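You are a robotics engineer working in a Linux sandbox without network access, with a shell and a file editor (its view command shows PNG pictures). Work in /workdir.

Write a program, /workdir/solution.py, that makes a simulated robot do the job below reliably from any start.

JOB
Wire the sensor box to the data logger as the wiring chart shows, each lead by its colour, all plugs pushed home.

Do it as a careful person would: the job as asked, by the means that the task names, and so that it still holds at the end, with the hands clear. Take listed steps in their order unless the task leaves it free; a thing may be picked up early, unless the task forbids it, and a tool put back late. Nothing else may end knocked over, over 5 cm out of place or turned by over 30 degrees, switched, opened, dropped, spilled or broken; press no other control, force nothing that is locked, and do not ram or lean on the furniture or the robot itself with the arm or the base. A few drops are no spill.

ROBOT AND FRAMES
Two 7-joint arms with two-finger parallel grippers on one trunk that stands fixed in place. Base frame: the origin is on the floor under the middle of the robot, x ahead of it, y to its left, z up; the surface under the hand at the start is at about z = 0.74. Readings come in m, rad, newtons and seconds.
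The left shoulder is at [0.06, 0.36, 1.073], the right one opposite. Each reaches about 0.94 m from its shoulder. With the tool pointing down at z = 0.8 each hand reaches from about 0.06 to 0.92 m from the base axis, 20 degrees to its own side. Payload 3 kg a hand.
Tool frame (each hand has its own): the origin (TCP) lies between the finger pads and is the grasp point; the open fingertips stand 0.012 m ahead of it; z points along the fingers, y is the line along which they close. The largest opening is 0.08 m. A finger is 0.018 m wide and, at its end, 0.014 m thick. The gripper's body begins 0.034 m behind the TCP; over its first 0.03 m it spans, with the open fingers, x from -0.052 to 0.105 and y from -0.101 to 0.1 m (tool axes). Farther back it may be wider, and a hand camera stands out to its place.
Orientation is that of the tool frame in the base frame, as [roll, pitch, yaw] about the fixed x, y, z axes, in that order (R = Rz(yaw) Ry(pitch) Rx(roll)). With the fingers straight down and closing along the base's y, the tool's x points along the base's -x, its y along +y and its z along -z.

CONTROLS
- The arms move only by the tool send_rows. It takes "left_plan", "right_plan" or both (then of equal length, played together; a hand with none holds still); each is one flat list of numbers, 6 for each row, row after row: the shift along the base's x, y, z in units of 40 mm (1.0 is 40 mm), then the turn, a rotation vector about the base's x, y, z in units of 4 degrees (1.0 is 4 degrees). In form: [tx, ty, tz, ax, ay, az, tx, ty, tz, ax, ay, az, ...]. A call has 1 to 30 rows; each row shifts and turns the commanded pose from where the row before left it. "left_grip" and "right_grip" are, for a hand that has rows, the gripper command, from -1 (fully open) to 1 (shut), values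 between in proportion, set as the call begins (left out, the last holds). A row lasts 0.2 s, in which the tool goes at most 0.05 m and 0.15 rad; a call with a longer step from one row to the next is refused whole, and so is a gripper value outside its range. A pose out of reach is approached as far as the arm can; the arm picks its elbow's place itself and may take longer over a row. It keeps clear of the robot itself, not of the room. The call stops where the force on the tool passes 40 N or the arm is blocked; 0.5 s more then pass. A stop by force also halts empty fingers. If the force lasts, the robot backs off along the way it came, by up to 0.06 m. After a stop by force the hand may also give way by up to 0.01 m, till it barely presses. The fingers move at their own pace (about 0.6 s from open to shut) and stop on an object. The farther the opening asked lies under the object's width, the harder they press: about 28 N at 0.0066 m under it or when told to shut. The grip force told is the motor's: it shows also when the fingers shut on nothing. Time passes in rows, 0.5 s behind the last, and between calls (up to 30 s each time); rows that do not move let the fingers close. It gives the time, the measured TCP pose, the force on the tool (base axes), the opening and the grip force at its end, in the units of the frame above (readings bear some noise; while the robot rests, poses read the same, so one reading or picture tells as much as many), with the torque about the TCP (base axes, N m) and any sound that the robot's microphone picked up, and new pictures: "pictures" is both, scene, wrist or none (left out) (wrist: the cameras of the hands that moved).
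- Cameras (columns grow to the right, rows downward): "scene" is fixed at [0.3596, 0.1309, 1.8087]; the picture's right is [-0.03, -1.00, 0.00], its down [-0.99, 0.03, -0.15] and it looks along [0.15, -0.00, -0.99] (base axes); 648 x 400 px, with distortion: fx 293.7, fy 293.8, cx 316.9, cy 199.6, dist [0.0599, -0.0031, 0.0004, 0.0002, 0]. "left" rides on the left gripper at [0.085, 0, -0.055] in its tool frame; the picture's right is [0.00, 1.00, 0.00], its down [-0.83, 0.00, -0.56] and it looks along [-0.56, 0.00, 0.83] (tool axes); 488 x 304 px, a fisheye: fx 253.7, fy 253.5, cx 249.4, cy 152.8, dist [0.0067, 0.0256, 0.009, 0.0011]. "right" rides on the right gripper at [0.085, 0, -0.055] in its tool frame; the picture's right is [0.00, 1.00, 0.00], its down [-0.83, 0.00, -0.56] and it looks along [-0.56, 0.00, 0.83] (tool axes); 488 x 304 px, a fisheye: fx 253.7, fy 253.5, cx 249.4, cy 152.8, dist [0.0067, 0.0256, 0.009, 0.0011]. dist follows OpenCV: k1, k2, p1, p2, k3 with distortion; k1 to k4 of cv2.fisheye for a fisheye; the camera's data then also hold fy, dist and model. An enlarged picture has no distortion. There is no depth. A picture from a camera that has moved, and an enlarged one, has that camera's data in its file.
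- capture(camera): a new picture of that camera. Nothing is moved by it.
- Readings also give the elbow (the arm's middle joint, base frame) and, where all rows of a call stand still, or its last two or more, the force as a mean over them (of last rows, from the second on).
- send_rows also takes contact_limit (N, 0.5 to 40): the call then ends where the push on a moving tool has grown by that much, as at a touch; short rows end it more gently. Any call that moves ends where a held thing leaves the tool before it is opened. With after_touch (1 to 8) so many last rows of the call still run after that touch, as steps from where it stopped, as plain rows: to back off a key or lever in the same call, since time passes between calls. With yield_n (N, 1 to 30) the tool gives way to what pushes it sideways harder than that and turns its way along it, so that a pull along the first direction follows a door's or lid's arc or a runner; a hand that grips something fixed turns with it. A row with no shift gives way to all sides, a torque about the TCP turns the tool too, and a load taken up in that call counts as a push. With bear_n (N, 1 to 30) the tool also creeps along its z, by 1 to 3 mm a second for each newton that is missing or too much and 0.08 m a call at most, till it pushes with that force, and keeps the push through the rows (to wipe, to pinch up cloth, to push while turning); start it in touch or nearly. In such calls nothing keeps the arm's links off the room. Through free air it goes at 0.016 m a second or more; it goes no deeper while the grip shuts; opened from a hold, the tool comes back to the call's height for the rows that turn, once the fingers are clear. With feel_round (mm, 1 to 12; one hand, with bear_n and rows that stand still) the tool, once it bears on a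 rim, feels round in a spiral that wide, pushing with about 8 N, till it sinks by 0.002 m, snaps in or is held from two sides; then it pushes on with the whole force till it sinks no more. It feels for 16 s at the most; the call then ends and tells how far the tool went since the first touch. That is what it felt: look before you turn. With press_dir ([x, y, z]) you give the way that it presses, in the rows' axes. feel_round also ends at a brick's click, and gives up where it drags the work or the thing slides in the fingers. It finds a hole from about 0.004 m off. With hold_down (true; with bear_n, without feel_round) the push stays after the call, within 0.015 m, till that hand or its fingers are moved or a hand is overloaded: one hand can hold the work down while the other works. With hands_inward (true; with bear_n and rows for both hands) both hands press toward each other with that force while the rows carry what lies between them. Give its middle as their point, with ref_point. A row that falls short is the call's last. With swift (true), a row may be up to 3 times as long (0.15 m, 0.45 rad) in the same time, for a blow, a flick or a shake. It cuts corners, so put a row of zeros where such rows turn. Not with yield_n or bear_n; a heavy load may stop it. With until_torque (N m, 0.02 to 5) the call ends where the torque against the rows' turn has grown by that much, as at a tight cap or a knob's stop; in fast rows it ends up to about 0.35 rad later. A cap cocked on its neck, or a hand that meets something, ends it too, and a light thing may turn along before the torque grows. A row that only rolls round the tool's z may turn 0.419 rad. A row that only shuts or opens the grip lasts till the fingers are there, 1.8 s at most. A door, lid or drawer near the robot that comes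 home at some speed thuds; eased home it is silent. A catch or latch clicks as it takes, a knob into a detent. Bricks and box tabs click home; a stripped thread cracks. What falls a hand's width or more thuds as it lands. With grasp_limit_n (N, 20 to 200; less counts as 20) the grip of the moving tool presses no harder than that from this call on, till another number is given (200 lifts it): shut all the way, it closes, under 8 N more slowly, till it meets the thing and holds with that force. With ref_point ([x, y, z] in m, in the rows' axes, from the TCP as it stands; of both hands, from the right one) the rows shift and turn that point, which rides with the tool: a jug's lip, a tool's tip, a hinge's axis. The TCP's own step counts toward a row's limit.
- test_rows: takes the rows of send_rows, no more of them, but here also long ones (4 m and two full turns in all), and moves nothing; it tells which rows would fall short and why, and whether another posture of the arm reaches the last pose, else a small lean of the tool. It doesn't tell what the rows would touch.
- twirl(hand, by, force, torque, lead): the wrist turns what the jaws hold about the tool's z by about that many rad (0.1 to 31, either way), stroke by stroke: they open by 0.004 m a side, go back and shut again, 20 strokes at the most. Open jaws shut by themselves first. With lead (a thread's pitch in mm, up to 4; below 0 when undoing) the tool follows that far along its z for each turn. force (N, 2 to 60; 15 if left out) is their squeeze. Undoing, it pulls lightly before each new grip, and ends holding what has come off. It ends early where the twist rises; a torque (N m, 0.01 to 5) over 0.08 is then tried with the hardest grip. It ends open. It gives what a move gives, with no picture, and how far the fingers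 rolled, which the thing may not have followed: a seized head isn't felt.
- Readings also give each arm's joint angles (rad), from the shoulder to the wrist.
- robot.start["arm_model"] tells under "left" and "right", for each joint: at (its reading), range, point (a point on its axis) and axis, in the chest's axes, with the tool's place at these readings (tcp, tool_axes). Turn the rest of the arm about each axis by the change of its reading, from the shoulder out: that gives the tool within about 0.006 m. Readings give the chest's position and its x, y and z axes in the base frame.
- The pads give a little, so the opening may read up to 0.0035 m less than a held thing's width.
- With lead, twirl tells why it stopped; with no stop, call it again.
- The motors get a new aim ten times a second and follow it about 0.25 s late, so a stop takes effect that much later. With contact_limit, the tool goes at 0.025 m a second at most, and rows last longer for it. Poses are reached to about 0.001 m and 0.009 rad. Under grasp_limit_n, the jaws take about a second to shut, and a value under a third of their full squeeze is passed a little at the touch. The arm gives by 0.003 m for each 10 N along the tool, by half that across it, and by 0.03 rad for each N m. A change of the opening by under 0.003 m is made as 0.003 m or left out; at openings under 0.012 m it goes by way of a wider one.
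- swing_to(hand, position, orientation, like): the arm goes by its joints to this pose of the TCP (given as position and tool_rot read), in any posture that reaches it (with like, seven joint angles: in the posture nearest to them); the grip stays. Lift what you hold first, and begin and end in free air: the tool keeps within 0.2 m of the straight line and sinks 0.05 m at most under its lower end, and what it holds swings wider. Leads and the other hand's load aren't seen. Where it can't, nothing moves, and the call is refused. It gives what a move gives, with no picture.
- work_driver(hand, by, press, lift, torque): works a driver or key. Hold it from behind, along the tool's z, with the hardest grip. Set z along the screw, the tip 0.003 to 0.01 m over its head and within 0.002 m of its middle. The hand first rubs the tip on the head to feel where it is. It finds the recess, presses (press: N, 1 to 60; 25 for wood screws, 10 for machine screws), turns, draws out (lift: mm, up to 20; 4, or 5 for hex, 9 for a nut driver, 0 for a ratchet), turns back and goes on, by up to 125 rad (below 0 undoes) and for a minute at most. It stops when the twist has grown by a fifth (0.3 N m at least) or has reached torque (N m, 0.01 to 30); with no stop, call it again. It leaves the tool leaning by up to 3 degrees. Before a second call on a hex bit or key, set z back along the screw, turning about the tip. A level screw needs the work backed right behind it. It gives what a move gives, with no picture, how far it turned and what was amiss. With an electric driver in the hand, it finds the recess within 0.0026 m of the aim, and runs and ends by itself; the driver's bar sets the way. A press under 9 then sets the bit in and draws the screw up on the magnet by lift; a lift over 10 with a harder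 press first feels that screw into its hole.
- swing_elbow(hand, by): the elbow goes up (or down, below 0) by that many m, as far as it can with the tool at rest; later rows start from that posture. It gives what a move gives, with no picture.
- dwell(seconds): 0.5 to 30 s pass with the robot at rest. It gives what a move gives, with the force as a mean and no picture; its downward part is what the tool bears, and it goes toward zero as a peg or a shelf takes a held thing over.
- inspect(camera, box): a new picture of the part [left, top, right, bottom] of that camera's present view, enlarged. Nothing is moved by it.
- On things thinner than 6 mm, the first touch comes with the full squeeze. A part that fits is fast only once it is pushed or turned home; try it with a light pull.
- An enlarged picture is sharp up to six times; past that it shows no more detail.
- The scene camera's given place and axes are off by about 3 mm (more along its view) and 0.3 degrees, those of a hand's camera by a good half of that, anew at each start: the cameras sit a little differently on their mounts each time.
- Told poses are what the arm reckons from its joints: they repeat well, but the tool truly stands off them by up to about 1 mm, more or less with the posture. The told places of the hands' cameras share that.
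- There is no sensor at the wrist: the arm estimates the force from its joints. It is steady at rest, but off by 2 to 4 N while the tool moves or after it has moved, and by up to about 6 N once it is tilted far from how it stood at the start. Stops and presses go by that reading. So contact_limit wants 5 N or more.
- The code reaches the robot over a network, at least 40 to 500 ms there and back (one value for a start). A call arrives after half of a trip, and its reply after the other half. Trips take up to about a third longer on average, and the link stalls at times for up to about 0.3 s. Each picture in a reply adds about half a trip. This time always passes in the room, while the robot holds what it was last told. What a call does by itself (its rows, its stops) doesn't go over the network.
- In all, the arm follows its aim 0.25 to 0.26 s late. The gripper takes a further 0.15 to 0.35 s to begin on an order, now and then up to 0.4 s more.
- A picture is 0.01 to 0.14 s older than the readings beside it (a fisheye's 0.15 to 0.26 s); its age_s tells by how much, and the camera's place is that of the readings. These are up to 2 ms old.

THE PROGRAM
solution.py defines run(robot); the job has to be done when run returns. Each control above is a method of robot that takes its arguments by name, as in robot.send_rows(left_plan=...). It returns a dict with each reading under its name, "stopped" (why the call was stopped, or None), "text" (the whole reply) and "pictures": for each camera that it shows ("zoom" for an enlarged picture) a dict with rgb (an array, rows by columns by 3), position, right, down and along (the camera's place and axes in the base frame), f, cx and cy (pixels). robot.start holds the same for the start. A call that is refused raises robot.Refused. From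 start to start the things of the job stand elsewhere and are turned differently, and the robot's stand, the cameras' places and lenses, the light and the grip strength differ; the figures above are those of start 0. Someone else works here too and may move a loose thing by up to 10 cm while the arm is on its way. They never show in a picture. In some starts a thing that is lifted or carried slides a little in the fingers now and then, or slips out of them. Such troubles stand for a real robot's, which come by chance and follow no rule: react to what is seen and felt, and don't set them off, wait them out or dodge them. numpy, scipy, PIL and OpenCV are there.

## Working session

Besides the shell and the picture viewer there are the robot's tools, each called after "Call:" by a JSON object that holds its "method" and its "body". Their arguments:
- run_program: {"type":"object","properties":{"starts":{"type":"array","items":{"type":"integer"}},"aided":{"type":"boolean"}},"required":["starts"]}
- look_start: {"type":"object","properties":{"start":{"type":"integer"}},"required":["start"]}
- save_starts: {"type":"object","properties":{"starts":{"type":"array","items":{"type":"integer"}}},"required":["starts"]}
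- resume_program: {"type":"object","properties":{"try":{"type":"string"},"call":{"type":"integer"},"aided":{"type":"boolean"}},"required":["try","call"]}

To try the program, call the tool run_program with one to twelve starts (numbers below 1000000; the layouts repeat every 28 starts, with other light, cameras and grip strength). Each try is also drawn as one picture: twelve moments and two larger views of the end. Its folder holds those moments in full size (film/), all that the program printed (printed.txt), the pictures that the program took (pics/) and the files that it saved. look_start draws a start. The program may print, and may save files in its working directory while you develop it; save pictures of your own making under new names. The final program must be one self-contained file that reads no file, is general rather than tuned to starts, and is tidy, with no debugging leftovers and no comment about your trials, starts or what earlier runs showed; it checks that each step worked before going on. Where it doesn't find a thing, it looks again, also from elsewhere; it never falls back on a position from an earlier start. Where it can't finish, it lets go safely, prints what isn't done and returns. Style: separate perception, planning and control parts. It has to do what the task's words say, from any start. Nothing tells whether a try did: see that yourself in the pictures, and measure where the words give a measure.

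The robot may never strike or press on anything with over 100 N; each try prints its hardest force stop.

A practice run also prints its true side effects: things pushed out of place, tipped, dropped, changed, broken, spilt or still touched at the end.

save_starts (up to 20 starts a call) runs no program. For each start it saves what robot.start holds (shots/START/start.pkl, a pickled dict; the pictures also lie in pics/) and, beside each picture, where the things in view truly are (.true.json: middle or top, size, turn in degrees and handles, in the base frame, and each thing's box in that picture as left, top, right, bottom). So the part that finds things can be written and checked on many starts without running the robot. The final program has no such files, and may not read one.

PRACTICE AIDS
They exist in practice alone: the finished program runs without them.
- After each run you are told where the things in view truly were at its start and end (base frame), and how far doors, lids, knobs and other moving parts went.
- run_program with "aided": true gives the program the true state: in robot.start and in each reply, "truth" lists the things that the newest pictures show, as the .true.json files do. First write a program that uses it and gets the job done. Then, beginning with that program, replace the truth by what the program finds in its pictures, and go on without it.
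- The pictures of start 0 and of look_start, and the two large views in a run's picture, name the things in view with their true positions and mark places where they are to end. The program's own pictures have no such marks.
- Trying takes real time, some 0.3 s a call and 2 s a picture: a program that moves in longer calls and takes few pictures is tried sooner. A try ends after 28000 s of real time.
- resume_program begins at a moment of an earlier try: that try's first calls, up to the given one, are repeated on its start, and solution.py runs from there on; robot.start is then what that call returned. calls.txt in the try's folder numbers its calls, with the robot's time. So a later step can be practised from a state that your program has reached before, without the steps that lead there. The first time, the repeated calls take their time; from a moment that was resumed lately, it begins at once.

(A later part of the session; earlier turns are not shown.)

```bash
cd /workdir; cat src/b_see2.py; cat src/b_see3.py
```

```text
def find_boxes(view):
    """Roughly, the middle of the lower front edge of the sensor box and of the logger."""
    tones = Tones(view, 1.2)
    looks = {"logger": tones["black"], "sensor": tones["grey"] * (1 - tones["black"])}
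    xs, ys = np.arange(0.35, 0.95, 0.005), np.arange(-0.6, 0.6, 0.005)
    feet = grid(TABLE * UP, [1, 0, 0], [0, 1, 0], xs, ys)

    def mean_at(image, offsets):
        return np.mean([view.sample(image, feet + offset) for offset in offsets], axis=0)

    span = np.linspace(-1, 1, 7) * (BOX_WIDTH / 2 - 0.008)
    shell = [(x, y, z) for y in span for x, z in ((0, 0.01), (0, 0.025), (0, 0.055), (0.03, BOX_HEIGHT), (0.15, BOX_HEIGHT))]
    ahead = [(x, y, 0) for y in span for x in (-0.005, -0.012)]
    beside = [(0.003, side * (BOX_WIDTH / 2 + gap), 0) for side in (1, -1) for gap in (0.008, 0.016)]
    scores = {name: mean_at(image, shell) - 0.4 * mean_at(image, ahead) - 0.2 * mean_at(image, beside)
              for name, image in looks.items()}
    logger = feet[np.unravel_index(np.argmax(scores["logger"]), feet.shape[:2])]
    apart = np.abs(feet - logger)
    scores["sensor"] *= (apart[..., 0] < 0.05) & (apart[..., 1] > BOX_WIDTH) & (apart[..., 1] < 1.5 * BOX_WIDTH)
    sensor = feet[np.unravel_index(np.argmax(scores["sensor"]), feet.shape[:2])]
    note_value('boxes', sensor, logger, scores["sensor"].max(), scores["logger"].max())  #DBG
    return (sensor, logger) if min(score.max() for score in scores.values()) > 0.3 else None


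def mouth_contrast(view, light, mouths, heading):
    """For each row of mouths, how much lighter their rims are than their insides."""
    angles = np.linspace(0, 2 * np.pi, 16, endpoint=False)
    circle = np.cos(angles)[:, None] * along(heading + 90)[..., None, :] + np.outer(np.sin(angles), UP)

    def ring(radius):
        points = mouths[:, :, None] + radius * np.reshape(circle, (-1, 1, len(angles), 3))
        return view.sample(light, points.reshape(len(mouths), -1, 3)).reshape(*mouths.shape[:2], -1)

    rise = ring(SOCKET_RADIUS + 0.0005) - ring(SOCKET_RADIUS - 0.0007)
    return np.tanh(2 * rise).mean(axis=2)


def lightness(view, sigma):
    return np.log(blurred(view.rgb.mean(axis=2), sigma) + 4.0)


def find_sockets(view, foot):
    """The five sockets of the box near foot, from left to right, or None."""
    def mouths(rows):
        middles = np.c_[rows[:, :2], np.full(len(rows), TABLE + SOCKET_HEIGHT)]
        return middles[:, None] + np.arange(2, -3, -1)[:, None] * (rows[:, 3:] * along(rows[:, 2] + 90))[:, None]

    def score(rows):
        return mouth_contrast(view, light, mouths(rows), rows[:, 2]).mean(axis=1)

    light = lightness(view, 1.0)
    shifts = np.arange(-0.03, 0.0301, 0.001)
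    rows = np.array([(foot[0] + dx, foot[1] + dy, heading, SOCKET_PITCH * size)
                     for dx in shifts for dy in shifts for heading in range(-4, 5, 2) for size in (0.98, 1, 1.02)])
    values = np.concatenate([score(part) for part in np.array_split(rows, 8)])
    light = lightness(view, 0.7)
    row, value = climb(score, rows[np.argmax(values)], (0.0005, 0.0005, 0.5, 0.0003), 30)
    note_value('sockets', row.round(4), value)  #DBG
    return [Socket(place, row[2]) for place in mouths(row[None])[0]] if value > 0.45 else None


def word_shape(patch):
    """The writing in a patch, cut out and brought to one size, so that words can be compared."""
    ink = np.abs(patch - np.median(patch))
    ink = ramp(ink / (np.percentile(ink, 99) + 1e-6), 0.2, 0.8)
    rows, columns = (np.flatnonzero((ink > 0.6).sum(axis=axis) >= 2) for axis in (1, 0))
    if min(len(rows), len(columns)) < 4:
        return np.zeros(72 * 18)
    cut = ink[rows[0]:rows[-1] + 1, columns[0]:columns[-1] + 1].astype(np.float32)
    shape = blurred(cv2.resize(cut, (72, 18), interpolation=cv2.INTER_AREA), 1.0).ravel()
    shape -= shape.mean()
    return shape / (np.linalg.norm(shape) + 1e-9)


def read_labels(view, sockets):
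    """The shape of the label over each socket."""
    grey = view.rgb.mean(axis=2).astype(np.float32)
    rows, columns = np.linspace(0.046, 0.017, 100), np.linspace(-0.49, 0.49, 150) * SOCKET_PITCH
    return np.array([word_shape(view.sample(grey, grid(socket.place, UP, along(socket.heading - 90), rows, columns)))
                     for socket in sockets])


def find_pills(chart):
    """The coloured fields of the chart's lead column: colour, middle and width, from the top down."""
    log = np.log(blurred(chart, 1.0) + 4.0)
    green, warm = log[..., 1] - (log[..., 0] + log[..., 2]) / 2, log[..., 0] - log[..., 2]
    paper = (log.mean(axis=2) > np.percentile(log.mean(axis=2), 60)) & (np.abs(green) < 0.06)
    green, warm = green - np.median(green[paper]), warm - np.median(warm[paper])
    pills = []
    for colour, (g, w) in CHROMA.items():
        g, w = g + 0.14, w - 0.08
        share, astray = (green * g + warm * w) / (g * g + w * w), np.abs(green * w - warm * g) / (g * g + w * w)
        mask = ((share > 0.5) & (astray < 0.35 * share)).astype(np.uint8)
        mask = cv2.morphologyEx(mask, cv2.MORPH_CLOSE, np.ones((7, 7), np.uint8))
        blobs = [stats for stats in cv2.connectedComponentsWithStats(mask)[2][1:]
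                 if 2 < stats[2] / stats[3] < 6 and stats[4] > 0.7 * stats[2] * stats[3]]
        if not blobs:
            return None
        left, top, width, height, _ = max(blobs, key=lambda stats: stats[4])
        pills.append((colour, np.array([left + (width - 1) / 2, top + (height - 1) / 2]), width))
    return sorted(pills, key=lambda pill: pill[1][1])


def read_chart(view, front, names, numbers):
    """For each colour, which of the labelled sockets of the sensor box and of the logger it joins."""
    slope = np.array([np.sin(CHART_LEAN), 0.0, np.cos(CHART_LEAN)])
    chart = view.sample(view.rgb, grid(front + [CHART_BEHIND, 0, 0], slope, [0, -1, 0],
                                       np.arange(0.42, 0.06, -0.001), np.arange(-0.35, 0.35, 0.001)))
    note_image('chart', chart)  #DBG
    pills = find_pills(chart)
    if pills is None:
        return None
    grey = chart.mean(axis=2).astype(np.float32)
    colours, middles, widths = (list(values) for values in zip(*pills))
    best = (0.0, None)
    for white in range(5):
        rows = [row for row in range(5) if row != white]
        (down, first), error, *_ = np.polyfit(rows, np.c_[middles, widths], 1, full=True)
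        if np.sqrt(error[:2].sum()) > 0.25 * down[1]:
            continue

        def words(left, right):
            patches = []
            for row in range(5):
                x, y, width = first + row * down
                u, v = np.meshgrid(x + width * np.linspace(left, right, 200), y + down[1] * np.linspace(-0.38, 0.38, 50))
                patches.append(cv2.remap(grey, u.astype(np.float32), v.astype(np.float32), cv2.INTER_LINEAR))
            return np.array([word_shape(patch) for patch in patches])

        likeness = [words(-1.8, -0.58) @ names.T, words(0.65, 1.3) @ numbers.T]
        note_value('chart', white, *[np.round(table.astype(float), 2).tolist() for table in likeness])  #DBG
        picks = [linear_sum_assignment(table, maximize=True)[1] for table in likeness]
        weakest = min(np.sort(table[range(5), pick])[1] for table, pick in zip(likeness, picks))
        if weakest > best[0]:
            best = (weakest, dict(zip(colours[:white] + ["white"] + colours[white:], zip(*picks))))
    return best[1] if best[0] > 0.65 else None


def silhouettes(view, blocks):
    """A picture that is 1 where any of the blocks shows."""
    mask = np.zeros(view.rgb.shape[:2], np.float32)
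    for corners in blocks:
        cv2.fillConvexPoly(mask, cv2.convexHull(np.rint(view.project(corners)).astype(np.int32)), 1.0)
    return cv2.dilate(mask, np.ones((7, 7), np.uint8))


def find_clutter(solid):
    """A generous height for each thing on a map of where something stands."""
    mask = cv2.morphologyEx((solid > 0.5).astype(np.uint8), cv2.MORPH_OPEN, np.ones((5, 5), np.uint8))
    _, labels, stats, _ = cv2.connectedComponentsWithStats(mask)
    heights = np.minimum(1.2 * CELL * stats[:, 2:4].max(axis=1), 0.15)
    return np.where(labels > 0, heights[labels], 0.0).astype(np.float32)


def read_scene(views, bench):
    """The scene from a picture of the left half of the table and one of the right half."""
    ahead, left = (bench.area - bench.front)[:, 0, 0], (bench.area - bench.front)[0, :, 1]
    halves = [Tones(view, np.linalg.norm(view.eye - bench.front)) for view in views]
    bare = np.where(left > 0, *(tones.at("mat", bench.area) for tones in halves))
    in_bay = np.abs(left) < BAY_HALF
    on_table = np.cumsum(bare[:, in_bay].mean(axis=1) > 0.3) > 4
    plugs, explained = [], []
    for side, tones in zip((1, -1), halves):
        fixed = silhouettes(tones.view, sum((plug.blocks for plug in bench.seated), bench.boxes))
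        for colour in COLOURS:
            tones[colour] *= 1 - fixed
        found = find_plugs(tones, bench.area[on_table & (ahead < 0.06)][:, np.abs(side * left - 0.18) < 0.2])
        plugs += [plug for plug in found if plug.score > 0.5]
        known = fixed + silhouettes(tones.view, sum((plug.blocks for plug in found if plug.score > 0.62), []))
        leads_and_tape = np.max([tones.at(colour, bench.area) for colour in CHROMA], axis=0) * in_bay
        explained.append(tones.view.sample(known, bench.area) + leads_and_tape)
    plugs.sort(key=lambda plug: -plug.score)
    distinct = [plug for index, plug in enumerate(plugs)
                if all(np.linalg.norm(plug.place - other.place) > 0.012 for other in plugs[:index])]
    return Scene(distinct, find_clutter((1 - bare - np.where(left > 0, *explained)) * on_table[:, None]), bare)


def outline(eye):
    """Points of a plug's outline as seen from eye, and their outward directions, in the plug's own axes."""
    half, rounding = np.array([BODY_HALF, BODY_SIDE, BODY_SIDE]), 0.0015
    marks = []
    for axis, signs in itertools.product(range(3), itertools.product((1, -1), repeat=2)):
        way, corner = np.eye(3)[axis], np.insert(signs, axis, 0)
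        if np.count_nonzero(corner * eye > half) == 1:
            outward = np.cross(way, eye - corner * half)
            outward *= np.sign(outward @ corner) / np.linalg.norm(outward)
            shares = (-0.9, -0.6, -0.3, 0, 0.3, 0.6, 0.9) if axis != 1 or corner[0] > 0 else (-0.95, -0.75, 0.75, 0.95)
            marks += [((corner + share * way) * (half - rounding) + rounding * outward, outward) for share in shares]
    level = np.cross([1.0, 0, 0], eye)
    level /= np.linalg.norm(level)
    high, beyond = np.cross(level, [1.0, 0, 0]), np.cross(level, eye) / np.linalg.norm(eye)
    for angle in np.linspace(0, np.pi, 9):
        outward = np.cos(angle) * level + np.sin(angle) * high
        marks.append(([-BODY_HALF, 0, 0] + SLEEVE_RADIUS * outward, outward))
        outward = np.cos(angle) * level - np.sin(angle) * beyond
        marks.append(([PIN_TIP - PIN_RADIUS, 0, 0] + PIN_RADIUS * outward, outward))
    for outward in (level, -level):
        marks += [([-BODY_HALF - back, 0, 0] + (SLEEVE_RADIUS - back / 8) * outward, outward) for back in (0.003, 0.006)]
        marks += [([x, 0, 0] + PIN_RADIUS * outward, outward) for x in (0.035, 0.038)]
    return np.array(marks).transpose(1, 0, 2)


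def fit_outline(view, guess, reach):
    """The plug whose outline lies best on a picture's edges, within reach (ahead, left, up, heading, pitch) of a guess."""
    axes = Rotation.from_euler("ZY", [guess.heading, -guess.pitch], degrees=True)
    points, outward = outline(axes.inv().apply(view.eye - guess.place))
    scale = view.focal[0] / np.linalg.norm(view.eye - guess.place)

    def score(changes):
        turns = (axes * Rotation.from_euler("ZY", changes[:, 3:] * [1, -1], degrees=True)).as_matrix()
        places = guess.place + axes.apply(changes[:, :3])
        inside, outside = (view.sample(log, places[:, None] + (points + gap * outward) @ turns.transpose(0, 2, 1))
                           for gap in (-margin, margin))
        step = np.linalg.norm(inside - outside, axis=2)
        return (step / (step + 0.3)).mean(axis=1)

    steps = np.array([0.001, 0.0007, 0.0007, 2.0, 3.0]) * (np.array(reach) > 0)
    changes = np.array(list(itertools.product(*[np.arange(-(far // step), far // step + 1) * step if step else [0]
                                                for far, step in zip(reach, steps)])))
    margin = 0.0007
    log = np.log(blurred(view.rgb, margin * scale / 2) + 8.0)
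    values = np.concatenate([score(part) for part in np.array_split(changes, len(changes) // 2000 + 1)])
    starts = changes[np.argsort(-values)[:4]]
    margin = max(0.0003, 1.2 / scale)
    log = np.log(blurred(view.rgb, margin * scale / 2) + 8.0)
    change, value = max((climb(score, start, steps / 2) for start in starts), key=lambda result: result[1])
    return Plug(guess.colour, guess.place + axes.apply(change[:3]), guess.heading + change[3],
                guess.pitch + change[4], value)


def find_mouth(view, socket):
    """Where a socket's mouth shows in a picture from close by, or None."""
    def score(places):
        return mouth_contrast(view, light, places[:, None], np.full(len(places), socket.heading))[:, 0]

    light = lightness(view, 2.0)
    places = grid(socket.place, [1, 0, 0], [0, 1, 0], np.arange(-0.02, 0.02, 0.001), np.arange(-0.008, 0.008, 0.0004))
    places = places.reshape(-1, 3)
    place, value = climb(score, places[np.argmax(score(places))], (0.0005, 0.0002, 0))
    note_value('mouth', (place - socket.place).round(4), round(float(value), 2))  #DBG
    return place if value > 0.3 else None


def mount_error(view, place, turn, opening):
    """How far a hand's camera sits off its told place, in the tool frame, judged by the edges of the finger pads."""
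    shares = np.linspace(0, 1, 8)[:, None]
    edges = [(np.add(start, shares * np.subtract(end, start)), np.tile(outward, (len(shares), 1)))
             for start, end, outward in PAD_EDGES]
    points, outward = (np.vstack(part) for part in zip(*edges))
    points = points + [0, opening / 2, 0]
    points, outward = (np.vstack([part, part * [1, -1, 1]]) for part in (points, outward))
    grey, matrix = blurred(view.rgb.mean(axis=2), 0.6), turn.as_matrix()

    def score(errors):
        dark, light = (view.sample(grey, place + (points + gap * outward - errors[:, None]) @ matrix.T)
                       for gap in (-0.0005, 0.0005))
        return np.sqrt(np.maximum(light - dark, 0)).mean(axis=1)

    errors = np.array(list(itertools.product(np.arange(-0.009, 0.0091, 0.0007), repeat=3)))
    return climb(score, errors[np.argmax(score(errors))], (0.0004,) * 3, 24)[0]


def find_again(view, plug):
    """A plug on the table, measured from close by, or None if it is not where it was."""
    found = fit_plug(Tones(view, np.linalg.norm(view.eye - plug.place)), plug.colour, plug.place, 0.008, 0.001)
    note_value('again', (found.place - plug.place).round(4), round(wrapped(found.heading - plug.heading), 1), round(float(found.score), 2))  #DBG
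    return found if found.score > 0.5 and abs(wrapped(found.heading - plug.heading)) < 15 else None
```

```bash
cd /workdir; cat src/c_plan.py
```

```text
# ---------------------------------------------------------------- planning

@dataclass(frozen=True)
class Grip:
    """A way to take a plug: the hand's turn from the plug's heading, its tilt, and what goes with these."""
    turn: float
    tilt: float
    opening: float
    width: float
    behind: float
    gap: float
    cost: float

    def pose(self, plug):
        tilt = np.radians(self.tilt)
        height = self.gap - BODY_SIDE + 0.012 * np.cos(tilt) + 0.009 * np.sin(tilt)
        heading = wrapped(plug.heading + self.turn)
        return Pose(plug.place - self.behind * along(heading) + height * UP, heading, self.tilt)


# Only the square grip can push a plug home. The others, over its corners or its ends, only shift it.
SQUARE = Grip(0, 12, 0.021, 0.0135, 0.0045, 0.004, 0.0)
GRIPS = [SQUARE, replace(SQUARE, turn=180),
         *(Grip(turn, 12, 0.046, 0.0295, 0.002, 0.004, 0.2) for turn in (52, -52, 128, -128)),
         *(Grip(turn, tilt, 0.037, 0.027, behind, 0.009, cost) for turn in (90, -90)
           for tilt, behind, cost in ((22, 0.005, 0.5), (12, 0.003, 0.6), (28, 0.007, 0.7)))]


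@dataclass
class Move:
    """Take a plug and carry it along a path: to a socket if there is one, else to a better place."""
    hand: str
    plug: Plug
    grip: Grip
    path: list
    socket: Socket = None
    cost: float = 0.0

    @property
    def kind(self):
        return self.plug.colour, self.hand, self.grip


def hand_shape(opening):
    """Points on the underside of a hand, in its tool frame: fingers, palm, camera, casing and wrist."""
    fingers = [(x, side * (opening / 2 + share * thickness), z) for side in (1, -1) for share in (0, 0.5, 1)
               for x in (-0.009, 0, 0.009) for z, thickness in ((0.012, 0.0145), (-0.003, 0.0145), (-0.02, 0.027))]
    palm = [(x, y, z) for y in np.linspace(-0.101, 0.101, 17)
            for x, z in ((-0.03, -0.046), (-0.013, -0.035), (0, -0.035), (0.013, -0.035), (0.03, -0.046))]
    camera = itertools.product(np.linspace(0.074, 0.112, 4), np.linspace(-0.02, 0.02, 4), [-0.048])
    casing = itertools.product((-0.052, -0.04), (-0.016, 0, 0.016), (-0.043, -0.06, -0.082))
    wrist = [radius * along(angle) + depth * UP for angle in range(0, 360, 15)
             for radius, depth in ((0.05, -0.09), (0.1, -0.15), (0.14, -0.16))]
    return np.array([*fingers, *palm, *camera, *casing, *wrist])


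def strain(side, shoulder, pose):
    """How near an arm comes to its limits at a pose; from about 1 on it may not get there."""
    wrist = pose.place - shoulder - 0.207 * np.sin(np.radians(pose.tilt)) * along(pose.heading)
    reach = np.hypot(*wrist[:2])
    roll = wrapped(side * (pose.heading - np.degrees(np.arctan2(wrist[1], wrist[0]))) + 45) - 45
    excess = ((0.38 - reach) / 0.12, (reach - 0.68) / 0.11, (roll - 70) / 42, (-roll - 150) / 50)
    return float(np.square(np.maximum(excess, 0)).sum())


def between(poses, count=6):
    return [start.toward(end, share) for start, end in zip(poses, poses[1:]) for share in np.linspace(0, 1, count)]


def dragged(plug, point):
    """Where a loose plug ends when the far end of its cable is taken to a point."""
    tail = plug.point(-SLEEVE_END)
    pull = (point - tail) * [1, 1, 0]
    excess = np.linalg.norm(pull) - CABLE_LENGTH
    if excess <= 0:
        return plug
    away = np.degrees(np.arctan2(-pull[1], -pull[0]))
    heading = plug.heading + min(excess / 0.06, 1) * wrapped(away - plug.heading)
    return replace(plug, place=tail - excess * along(away) + SLEEVE_END * along(heading), heading=heading)


def inspection_pose(socket):
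    """From here the hand's camera sees the held pin against the mat, and the socket beyond it."""
    return Pose(socket.place - 0.16 * along(socket.heading) + 0.03 * UP, socket.heading, 0.0)


class Planner:
    """Chooses the next move for a scene."""

    def __init__(self, bench, scene, shoulders, failures):
        self.bench, self.scene, self.shoulders, self.failures = bench, scene, shoulders, failures
        self.shapes = {opening: hand_shape(opening) for opening in {grip.opening for grip in GRIPS}}
        fixed = np.zeros_like(scene.clutter)
        for corners in bench.boxes:
            self.raise_block(fixed, corners)
        self.standing = np.maximum(self.widened(fixed, 0.004), self.widened(scene.clutter, 0.008))
        self.reliefs = {plug: self.relief_without(plug) for plug in scene.plugs}

    @staticmethod
    def widened(heights, margin):
        size = 2 * round(margin / CELL) + 1
        return cv2.dilate(heights, cv2.getStructuringElement(cv2.MORPH_ELLIPSE, (size, size)))

    def raise_block(self, heights, corners):
        hull = cv2.convexHull(np.array(self.bench.cells(corners)[::-1], np.int32).T)
        cv2.fillConvexPoly(heights, hull, float(corners[:, 2].max() - TABLE))

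    def relief_without(self, plug):
        """The height over the table of everything but this plug."""
        heights = np.zeros_like(self.standing)
        for other in self.scene.plugs + self.bench.seated:
            for corners in other.blocks if other is not plug else ():
                self.raise_block(heights, corners)
        return np.maximum(self.standing, heights)

    def above(self, plug, points):
        return bool((points[:, 2] > TABLE + 0.001 + self.reliefs[plug][self.bench.cells(points)]).all())

    def fits(self, plug, grip, place):
        """Whether the open hand has room for a grip on a plug when that lies as place does."""
        pose = grip.pose(place)
        return self.above(plug, pose.place + pose.turn.apply(self.shapes[grip.opening]))

    def grips(self, plug, place=None):
        return [grip for grip in GRIPS if self.fits(plug, grip, place or plug)]

    def route(self, plug, grip, stations, lowest):
        """The lowest clear path that lifts a plug and takes it over the stations, or None."""
        start = grip.pose(plug)
        held = start.turn.inv().apply([plug.point(x) - BODY_SIDE * UP - start.place for x in (-0.02, 0, 0.02, 0.044)])
        shape = np.vstack([self.shapes[grip.opening], held])
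        for height, turn_late in itertools.product((lowest, lowest + 0.03, 0.88, 0.92), (False, True)):
            path = [pose.at_height(height) for pose in (start, *stations)]
            if turn_late:
                path.insert(-1, replace(path[-2], place=path[-1].place))
            if all(self.above(plug, pose.place + pose.turn.apply(shape)) for pose in between(path, 12)):
                return path + [stations[-1]]
        return None

    def cheapest(self, plug, grip, path, socket=None):
        """The move along a path by the arm that suits it better."""
        poses = between([grip.pose(plug), *path]) + ([SQUARE.pose(socket.plug)] if socket else [])
        moves = [Move(name, plug, grip, path, socket) for name in self.shoulders]
        for move, side in zip(moves, (1, -1)):
            crossing = max(0.0, -side * plug.place[1])
            move.cost = (max(strain(side, self.shoulders[move.hand], pose) for pose in poses)
                         + 0.3 * crossing + grip.cost + 0.6 * self.failures[move.kind])
        return min(moves, key=lambda move: move.cost)

    def insertion(self, plug, socket):
        """The move that takes a plug straight to its socket, or None."""
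        path = self.fits(plug, SQUARE, plug) and self.route(plug, SQUARE, [inspection_pose(socket)], 0.81)
        return self.cheapest(plug, SQUARE, path, socket) if path else None

    def places(self, plug, socket, partner):
        """Bare places where a plug could be laid for the square grip, with their costs, best first."""
        front, other_end = self.bench.front, partner.point(-SLEEVE_END)
        table = np.array(list(itertools.product(np.arange(0.07, 0.25, 0.01), np.arange(-0.28, 0.281, 0.02),
                                                np.arange(-90, 91, 15.0))))
        points, headings = front + np.c_[-table[:, 0], table[:, 1], np.full(len(table), BODY_SIDE)], table[:, 2]
        ahead, beside = along(headings), along(headings + 90)
        footprint = [*itertools.product((-0.014, -0.004, 0.006), np.linspace(-0.024, 0.024, 9)),
                     *itertools.product(np.arange(0.012, 0.05, 0.006), (-0.006, 0, 0.006))]
        covered = np.mean([1 - self.scene.bare[self.bench.cells(points + x * ahead + y * beside)]
                           for x, y in footprint], axis=0)
        cable = other_end - points + SLEEVE_END * ahead
        span = np.linalg.norm(cable[:, :2], axis=1)
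        costs = (6 * covered + 2 * np.linalg.norm(points - plug.place, axis=1) + np.abs(wrapped(headings - plug.heading)) / 300
                 + np.abs(points[:, 1] - socket.place[1]) + ramp(np.einsum("ij,ij->i", cable, ahead) / span, -0.5, 1)
                 + 15 * np.maximum(span - CABLE_LENGTH + 0.04, 0))
        usable = np.linalg.norm(points - plug.place, axis=1) > 0.02
        if partner not in self.scene.plugs:
            usable &= span < CABLE_LENGTH - 0.05
        for index in np.argsort(costs):
            place = replace(plug, place=points[index], heading=headings[index])
            rough = [replace(place, place=place.place + [0.008, 0, 0], heading=place.heading + turn) for turn in (-10, 10)]
            if usable[index] and all(self.fits(plug, SQUARE, pose) for pose in (place, *rough)):
                yield place, costs[index]

    def shift(self, plug, socket, partner, detours=((),)):
        """The move that lays a plug where the square grip has room, by way of one of the detours, or None."""
        moves = []
        places = list(itertools.islice(self.places(plug, socket, partner), 25))
        for grip in self.grips(plug):
            for rank, detour in enumerate(detours):
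                stations = [grip.pose(replace(plug, place=point + SLEEVE_END * along(plug.heading))) for point in detour]
                for place, cost in itertools.islice((p for p in places if self.fits(plug, grip, p[0])), 5):
                    path = self.route(plug, grip, [*stations, grip.pose(place)], 0.79)
                    if path:
                        moves.append(self.cheapest(plug, grip, path))
                        later = min(max(strain(side, shoulder, SQUARE.pose(pose)) for pose in (place, socket.plug))
                                    for side, shoulder in zip((1, -1), self.shoulders.values()))
                        moves[-1].cost += cost + later + 0.1 * rank
        return min(moves, key=lambda move: move.cost, default=None)

    def tug(self, plug, socket, stuck):
        """The move that draws a stuck plug into the open by the plug at its cable's other end, or None."""
        tail = stuck.point(-SLEEVE_END)
        side = np.sign(plug.place[1] - stuck.place[1])
        points = [tail + (CABLE_LENGTH + pull) * along(side * angle)
                  for pull in (0.05, 0.08, 0.11) for angle in (115, 125, 105, 135, 145)]
        points = [point for point in points if point[0] > 0.27 and abs(point[1] - self.bench.front[1]) < 0.42]
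        useful = [point for point in points if any(grip.cost < 0.7 for grip in self.grips(stuck, dragged(stuck, point)))]
        detours = [[point] for point in useful[:4] or points[-1:]]
        return self.shift(plug, socket, dragged(stuck, detours[0][0]), detours) if detours else None

    def move_for(self, colour):
        """The next move for one lead, or None."""
        plugs = sorted((plug for plug in self.scene.plugs if plug.colour == colour), key=lambda plug: -plug.place[1])
        sockets = [socket for socket in self.bench.sockets if socket.colour == colour]
        ends = list(zip(plugs, (socket for socket in sockets if not socket.filled),
                        plugs[::-1] if len(plugs) == 2 else [socket.plug for socket in sockets if socket.filled]))
        if not ends:
            return None
        moves = [self.insertion(plug, socket) for plug, socket, _ in ends]
        awkward = [end for end, move in zip(ends, moves) if move is None or move.cost > 1.1]
        shifts = [self.shift(*end) for end in awkward]
        stuck = [end[0] for end, move, shift in zip(awkward, (m for m in moves if m is None or m.cost > 1.1), shifts)
                 if move is None and shift is None]
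        if stuck:
            free = [(plug, socket) for plug, socket, _ in ends if plug not in stuck]
            return self.tug(*free[0], stuck[0]) if free else None
        return min(filter(None, shifts), key=lambda move: move.cost, default=None) or min(moves, key=lambda move: move.cost)

    def next_move(self):
        """A begun lead comes first, then one whose sockets overhang no other plug, then the nearest."""
        def rank(colour):
            sockets = [socket for socket in self.bench.sockets if socket.colour == colour]
            overhung = sum(socket.place[0] - plug.place[0] < 0.13 and abs(socket.place[1] - plug.place[1]) < 0.075
                           for socket in sockets for plug in self.scene.plugs if plug.colour != colour)
            nearest = max((plug.place[0] for plug in self.scene.plugs if plug.colour == colour), default=0)
            return not any(socket.filled for socket in sockets), overhung, -nearest

        return next(filter(None, map(self.move_for, sorted(COLOURS, key=rank))), None)
```

```bash
cd /workdir; cat src/d_act.py src/e_job.py src/z_dbg.py
```

```text
# ---------------------------------------------------------------- control

SAFE_HEIGHT = 0.97
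STILL = [0.0] * 6


class Trouble(Exception):
    """A step did not work out."""


class Hand:
    """One arm with its gripper and camera."""

    def __init__(self, robot, name):
        self.robot, self.name = robot, name
        self.side = 1 if name == "left" else -1
        self.reading = robot.start
        self.shoulder = np.add(robot.start["chest position"], robot.start["arm_model"][name]["point"][0])
        self.camera = View(robot.start["pictures"][name])
        self.mount = (self.turn.inv().apply(self.camera.eye - self.place), self.camera.axes @ self.turn.as_matrix())
        self.mount_error = mount_error(self.camera, self.place, self.turn, self.opening)
        self.aim = (self.place, self.turn)
        note_value('mount', name, self.mount_error.round(4))  #DBG

    def read(self, key):
        return self.reading[f"{self.name}_{key}"]

    @property
    def place(self):
        return np.array(self.read("position"))

    @property
    def turn(self):
        return Rotation.from_euler("xyz", self.read("tool_rot"))

    @property
    def pose(self):
        x_axis = self.turn.apply([1.0, 0.0, 0.0])
        return Pose(self.place, np.degrees(np.arctan2(-x_axis[1], -x_axis[0])), -np.degrees(np.arcsin(x_axis[2])))

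    @property
    def opening(self):
        return self.read("gripper_width")

    def call(self, control, **arguments):
        try:
            return getattr(self.robot, control)(**arguments)
        except self.robot.Refused as refusal:
            raise Trouble(f"the {self.name} arm refused: {refusal}") from refusal

    def rows(self, poses, step):
        """Rows that lead from the commanded pose through the poses."""
        rows, (place, turn) = [], self.aim
        for start, end in zip([replace(self.pose, place=place), *poses], poses):
            angle = (end.turn * start.turn.inv()).magnitude()
            count = int(max(np.linalg.norm(end.place - start.place) / step, angle / 0.135)) + 1
            for index in range(1, count + 1):
                pose = start.toward(end, index / count)
                rows.append([*(pose.place - place) / 0.04, *(pose.turn * turn.inv()).as_rotvec(degrees=True) / 4])
                place, turn = pose.place, pose.turn
        return np.array(rows)

    def reaches(self, poses):
        """Whether the arm could follow the poses from where it stands."""
        rows = self.rows(poses, 1.0)
        rows = np.array([part.sum(axis=0) for part in np.array_split(rows, min(len(rows), 30))])
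        text = self.call("test_rows", **{f"{self.name}_plan": rows.ravel().tolist()})["text"]
        note_value('test', text[:200])  #DBG
        return "fall short" not in text

    def send(self, rows, opening=None, **options):
        if opening is not None:
            options[f"{self.name}_grip"] = 1.0 - opening / 0.04
        self.reading = self.call("send_rows", **{f"{self.name}_plan": np.ravel(rows).tolist()}, **options)
        note(self, 'rows', len(rows), options or '')  #DBG
        return self.reading["stopped"]

    def follow(self, *poses, step=0.045, **options):
        """Goes through the poses; returns why it was stopped, or None."""
        rows = self.rows(poses, step)
        for first in range(0, len(rows), 30):
            stopped = self.send(rows[first:first + 30], **options)
            if stopped:
                self.aim = (self.place, self.turn)
                return stopped
        lost = np.linalg.norm(poses[-1].place - self.place) > 0.015
        self.aim = (self.place, self.turn) if lost else (poses[-1].place, poses[-1].turn)
        return None

    def go(self, *poses, **options):
        """Goes through the poses, and makes sure that it got to the last."""
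        stopped = self.follow(*poses, **options)
        if stopped or np.linalg.norm(poses[-1].place - self.place) > 0.004 \
                or (poses[-1].turn * self.turn.inv()).magnitude() > 0.04:
            raise Trouble(stopped or f"the {self.name} hand fell short")

    def feel(self, pose, limit=5):
        """Goes slowly toward a pose until it touches something; returns how far short it stopped."""
        self.follow(pose, step=0.002, contact_limit=limit)
        return np.linalg.norm(pose.place - self.place)

    def press(self, direction, force, seconds, **options):
        """Pushes with a set force; returns whether a plug was heard to snap in."""
        self.send([STILL] * round(seconds / 0.2), bear_n=force, press_dir=direction.tolist(), **options)
        self.aim = (self.place, self.turn)
        return "snap" in self.reading["text"]

    def set_opening(self, opening):
        self.send([STILL], opening=opening)

    def swing(self, pose):
        """Goes by the joints to a pose high above the table, ending with the elbow up."""
        bearing = np.arctan2(*(pose.place - self.shoulder)[1::-1])
        roll = np.radians(wrapped(self.side * (pose.heading - np.degrees(bearing)) + 45) - 45)
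        like = [-self.side * bearing, 0.4, 0.0, 2.2, 0.0, 0.6, np.clip(roll, -3.3, 1.7)]
        self.reading = self.call("swing_to", hand=self.name, position=pose.place.tolist(),
                                 orientation=pose.turn.as_euler("xyz").tolist(), like=[float(angle) for angle in like])
        self.aim = (pose.place, pose.turn)
        note(self, 'swing')  #DBG

    def rise(self):
        """Goes straight up until the hand is over everything on the table."""
        if self.place[2] < SAFE_HEIGHT - 0.01:
            self.follow(self.pose.at_height(SAFE_HEIGHT))

    def park(self):
        self.rise()
        self.swing(Pose(np.array([0.38, 0.52 * self.side, 1.12]), 20 * self.side, -15))

    def look(self, points=None, margin=0):
        """A picture from this hand: the whole view, or the part round some points enlarged."""
        if points is None:
            view = View(self.call("capture", camera=self.name)["pictures"][self.name])
        else:
            self.camera.eye = self.place + self.turn.apply(self.mount[0] + self.mount_error)
            self.camera.axes = self.mount[1] @ self.turn.as_matrix().T
            pixels = self.camera.project(np.reshape(points, (-1, 3)))
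            size = np.array(self.camera.rgb.shape[1::-1]) - 1
            low = np.clip(pixels.min(axis=0) - margin, 0, size - 40)
            high = np.clip(pixels.max(axis=0) + margin, low + 40, size)
            view = View(self.call("inspect", camera=self.name, box=[int(v) for v in (*low, *high)])["pictures"]["zoom"])
        view.eye += self.turn.apply(self.mount_error)
        return view


def relative(plug, old, new):
    """A plug that a hand holds at the old pose, as it stands at the new one."""
    turn = new.turn * old.turn.inv()
    x, y, z = turn.apply(plug.point(1.0) - plug.place)
    return replace(plug, place=new.place + turn.apply(plug.place - old.place),
                   heading=np.degrees(np.arctan2(y, x)), pitch=np.degrees(np.arcsin(z)))


def take(hand, plug, grip):
    """From over a plug, comes down on it and grips it."""
    pose = grip.pose(plug)
    hand.go(pose.shifted(0.02 * UP))
    depth = 0.004 if abs(grip.turn) == 90 else 0.0
    short = hand.feel(pose.shifted(-depth * UP))
    if short > depth + 0.006:
        raise Trouble("the fingers met something over the plug")
    if hand.reading["stopped"]:
        hand.follow(pose.at_height(hand.place[2] + 0.001))
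    hand.set_opening(0.0)
    if not 0.011 < hand.opening < grip.width + 0.0025:
        raise Trouble("the fingers did not get the plug")


def lay_down(hand, pose, opening):
    """Lowers the held plug until it lies on the table, and lets go."""
    hand.follow(pose.shifted(0.012 * UP), step=0.02)
    hand.feel(pose)
    hand.set_opening(opening)


def measure_held(hand, expected, socket):
    """The plug as it sits in the fingers, and the socket's mouth as the same picture shows it."""
    view = hand.look([expected.point(-SLEEVE_END), expected.point(PIN_TIP), socket.place], 14)
    held = fit_outline(view, expected, (0, 0.002, 0.006, 4, 15))
    note_value('held', 'tip', ((held.point(PIN_TIP) - expected.point(PIN_TIP)) * 1e3).round(1), 'head', round(held.heading - expected.heading, 1), 'pitch', round(held.pitch - expected.pitch, 1), round(float(held.score), 2))  #DBG
    note_image('held', note_outline(view, held))  #DBG
    if held.score < 0.5 or abs(held.pitch - expected.pitch) > 9:
        raise Trouble("the plug has slid in the fingers")
    mouth = find_mouth(view, socket)
    left = along(socket.heading + 90)
    return held, socket.place if mouth is None else socket.place + left * ((mouth - socket.place) @ left)


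def push_home(hand, flush):
    """Pushes a plug whose pin is in its socket until the hand stands at flush and can go no farther."""
    ahead = along(flush.heading)
    snapped = hand.press(ahead, 30, 3.0)
    if not snapped and (flush.place - hand.place) @ ahead > 0.003:
        snapped = hand.press(ahead, 30, 3.0)
    note_value('home', snapped, ((hand.place - flush.place) * 1e3).round(1))  #DBG
    if not snapped and (flush.place - hand.place) @ ahead > 0.003:
        raise Trouble("the plug did not go home")


def insert(hand, held, mouth, heading):
    """Lines the held plug up with a socket's mouth, finds the way in and pushes it home."""
    ahead, now = along(heading), hand.pose
    flush = Pose(now.place, now.heading + heading - held.heading, now.tilt - held.pitch)
    flush = flush.shifted(mouth - relative(held, now, flush).point(BODY_HALF))
    pin = PIN_TIP - BODY_HALF
    before = flush.shifted(-(pin + 0.007) * ahead)
    hand.go(before.shifted(0.02 * UP - 0.008 * ahead), before.shifted(-0.005 * ahead), before, step=0.02)
    if hand.feel(flush.shifted(-0.012 * ahead), 6) > pin - 0.012 - 0.007:
        hand.press(ahead, 12, 1.0, feel_round=6)
        if (flush.place - hand.place) @ ahead > pin - 0.005:
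            hand.follow(before.shifted(-0.01 * ahead), step=0.005)
            raise Trouble("the pin did not find the socket")
    push_home(hand, flush)
    hand.set_opening(SQUARE.opening)


class Job:
    """The whole task, step by step."""

    def __init__(self, robot):
        self.hands = {name: Hand(robot, name) for name in ("left", "right")}
        self.active = None
        self.bench = None
        self.failures = Counter()

    def bring(self, name, pose):
        """Takes one hand to a pose over the work, after the other has made room."""
        for hand in self.hands.values():
            if hand.name != name and self.active in (None, hand.name):
                hand.park()
        self.active = name
        hand = self.hands[name]
        hand.rise()
        hand.swing(pose.at_height(max(pose.place[2], SAFE_HEIGHT)))
        if pose.place[2] < SAFE_HEIGHT:
            hand.go(pose)
        return hand

    def locate_boxes(self):
        for name, x, y in (("left", 0.42, 0.04), ("right", 0.52, -0.15), ("left", 0.52, 0.25), ("right", 0.35, 0.0)):
            feet = find_boxes(self.bring(name, Pose(np.array([x, y, 1.1]), 0, 12)).look())
            if feet:
                return feet
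        raise Trouble("the boxes were not found")

    def study_box(self, name, foot):
        """The sockets of the box near foot and the shapes of their labels."""
        for shift in ([0, 0, 0], [0.03, 0.01, 0], [-0.04, -0.01, 0]):
            hand = self.bring(name, Pose(foot + shift + [-0.07, 0, 0.17], 0, 12))
            view = hand.look([foot + shift + [0, y, z] for y in (-0.135, 0.135) for z in (0.02, 0.095)])
            sockets = find_sockets(view, foot + shift)
            if sockets:
                return sockets, read_labels(view, sockets)
        raise Trouble("the sockets were not found")

    def survey(self):
        """Finds the sockets and learns from the chart which lead belongs in each."""
        feet = self.locate_boxes()
        (sensor, names), (logger, numbers) = (self.study_box(name, foot) for name, foot in zip(self.hands, feet))
        self.bench = Bench([sensor, logger])
        front = self.bench.front
        for name, shift, tilt in (("right", 0.0, 38), ("left", 0.1, 42), ("right", -0.1, 42)):
            hand = self.bring(name, Pose(front + [-0.1, shift, 0.38], 0, tilt))
            view = hand.look([front + [x, y, z] for x, z in ((0.22, 0.09), (0.33, 0.39)) for y in (-0.32, 0.32)])
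            wiring = read_chart(view, front, names, numbers)
            if wiring:
                for colour, (channel, number) in wiring.items():
                    sensor[channel].colour = logger[number].colour = colour
                return
        raise Trouble("the chart could not be read")

    def look_over(self, shift=0.0):
        """The scene on the table, seen from over its middle or from that far to the left."""
        front = self.bench.front
        hand = self.bring(self.active, Pose(front + [-0.13, shift, 0.367], 0, -13))
        if hand.opening < 0.07:
            hand.set_opening(0.08)
        views = [hand.look([front + [x, side * y, 0] for x in (-0.33, 0.06) for y in (-0.03, 0.48)]) for side in (1, -1)]
        scene = read_scene(views, self.bench)
        note_scene(self, views, scene)  #DBG
        wanted = Counter(socket.colour for socket in self.bench.sockets if not socket.filled)
        scene.plugs = [plug for colour in COLOURS
                       for plug in [plug for plug in scene.plugs if plug.colour == colour][:wanted[colour]]]
        return scene

    def make(self, move):
        """Carries out one move."""
        grip, plug = move.grip, move.plug
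        start = grip.pose(plug)
        hand = self.bring(move.hand, start.at_height(SAFE_HEIGHT))
        if not hand.reaches([start, *move.path] + ([SQUARE.pose(move.socket.plug)] if move.socket else [])):
            raise Trouble("the arm cannot follow the path")
        hand.go(start.shifted(0.065 * UP), opening=grip.opening)
        plug = find_again(hand.look([plug.point(-0.03), plug.point(0.05)], 35), plug)
        if plug is None:
            raise Trouble("the plug is no longer there")
        take(hand, plug, grip)
        taken = hand.pose
        if move.socket is None:
            hand.go(*move.path[:-1], step=0.025)
            lay_down(hand, move.path[-1].at_height(taken.place[2]), grip.opening)
            return
        hand.go(*move.path, step=0.025)
        held, mouth = measure_held(hand, relative(plug, taken, hand.pose), move.socket)
        insert(hand, held, mouth, move.socket.heading)
        move.socket.filled = True

    def let_go(self):
        """Lays down whatever the working hand still holds."""
        hand = self.hands[self.active]
        if hand.read("grasp_force") > 5 and hand.opening > 0.003:
            lay_down(hand, SQUARE.pose(Plug("", hand.place * [1, 1, 0] + (TABLE + BODY_SIDE) * UP, hand.pose.heading)),
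                     hand.opening + 0.009)

    def wire(self):
        shoulders = {name: hand.shoulder for name, hand in self.hands.items()}
        for _ in range(30):
            if all(socket.filled for socket in self.bench.sockets):
                return
            move = Planner(self.bench, self.look_over(), shoulders, self.failures).next_move()
            note_move(self, move)  #DBG
            if move is None:
                raise Trouble("no plug can be reached")
            try:
                self.make(move)
            except Trouble as trouble:
                note_trouble(move, trouble)  #DBG
                self.failures[move.kind] += 1
                self.let_go()


def run(robot):
    job = Job(robot)
    try:
        job.survey()
        job.wire()
    except Trouble as trouble:
        print("not done:", trouble)
    job.hands[job.active].park()
    note_end(job)  #DBG
LOG = open('log.txt', 'w')  #DBG
np.set_printoptions(suppress=True, linewidth=250, legacy='1.25')  #DBG
def log(*a): print(*a, file=LOG, flush=True)  #DBG
def note(h, *a):  #DBG
    r = h.reading; p = h.pose  #DBG
    extra = [l[:140] for l in r['text'].split('\n') if l and not l.startswith(('left', 'right', 'chest', 'clock', 'stops so far'))]  #DBG
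    log('   ', r.get('clock'), h.name[0], *a, '->', np.round(p.place, 4), round(p.heading, 1), round(p.tilt, 1), 'F', h.read('ft_force'), 'w', h.read('gripper_width'), 'q', np.round(h.read('joint angles'), 2), r['stopped'] or '', extra or '')  #DBG
def note_value(*a): log('  ', *a)  #DBG
def note_image(name, im, n=[0]): n[0] += 1; cv2.imwrite(f'dbg_{n[0]:03d}_{name}.png', im[:, :, ::-1] if im.ndim == 3 else im)  #DBG
STEPS = []  #DBG
def note_outline(v, p):  #DBG
    ax = Rotation.from_euler("ZY", [p.heading, -p.pitch], degrees=True); im = v.rgb.copy()  #DBG
    for u in v.project(p.place + ax.apply(outline(ax.inv().apply(v.eye - p.place))[0])): cv2.circle(im, tuple(int(x) for x in np.rint(u)), 2, (255, 0, 255), -1)  #DBG
    return im  #DBG
def note_scene(job, views, scene, n=[0]):  #DBG
    import pickle  #DBG
    n[0] += 1  #DBG
    pickle.dump(dict(rows=[[(s.place, s.heading, s.colour, s.filled) for s in r] for r in job.bench.rows], views=[v.__dict__ for v in views]), open(f'scene{n[0]:02d}.pkl', 'wb'))  #DBG
    f = job.bench.front  #DBG
    log('SCENE', n[0], ' '.join(f"{p.colour[0]}({(f[0]-p.place[0])*1e3:.0f},{(p.place[1]-f[1])*1e3:.0f},{p.heading:.0f}){p.score:.2f}" for p in sorted(scene.plugs, key=lambda p: p.colour)))  #DBG
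def note_move(job, m):  #DBG
    if m is None: log('MOVE none'); STEPS.append('none'); return  #DBG
    f = job.bench.front; p = m.plug; e = m.path[-1]  #DBG
    s = f"{p.colour[0]}({(f[0]-p.place[0])*1e3:.0f},{(p.place[1]-f[1])*1e3:.0f},{p.heading:.0f}){m.hand[0].upper()}"  #DBG
    log('MOVE', s, 'insert' if m.socket else f"g{m.grip.turn}/{m.grip.tilt}", [(round((f[0]-q.place[0])*1e3), round((q.place[1]-f[1])*1e3), round(q.place[2]*1e3), round(wrapped(q.heading-m.grip.turn))) for q in m.path], f'cost {m.cost:.1f}')  #DBG
    STEPS.append(p.colour[0].upper() if m.socket else f'{p.colour[0]}{abs(m.grip.turn)}')  #DBG
def note_trouble(m, t): log('TROUBLE', t); STEPS[-1] += f'!({str(t)[-28:]})'  #DBG
def note_end(job): print(' '.join(STEPS))  #DBG
```

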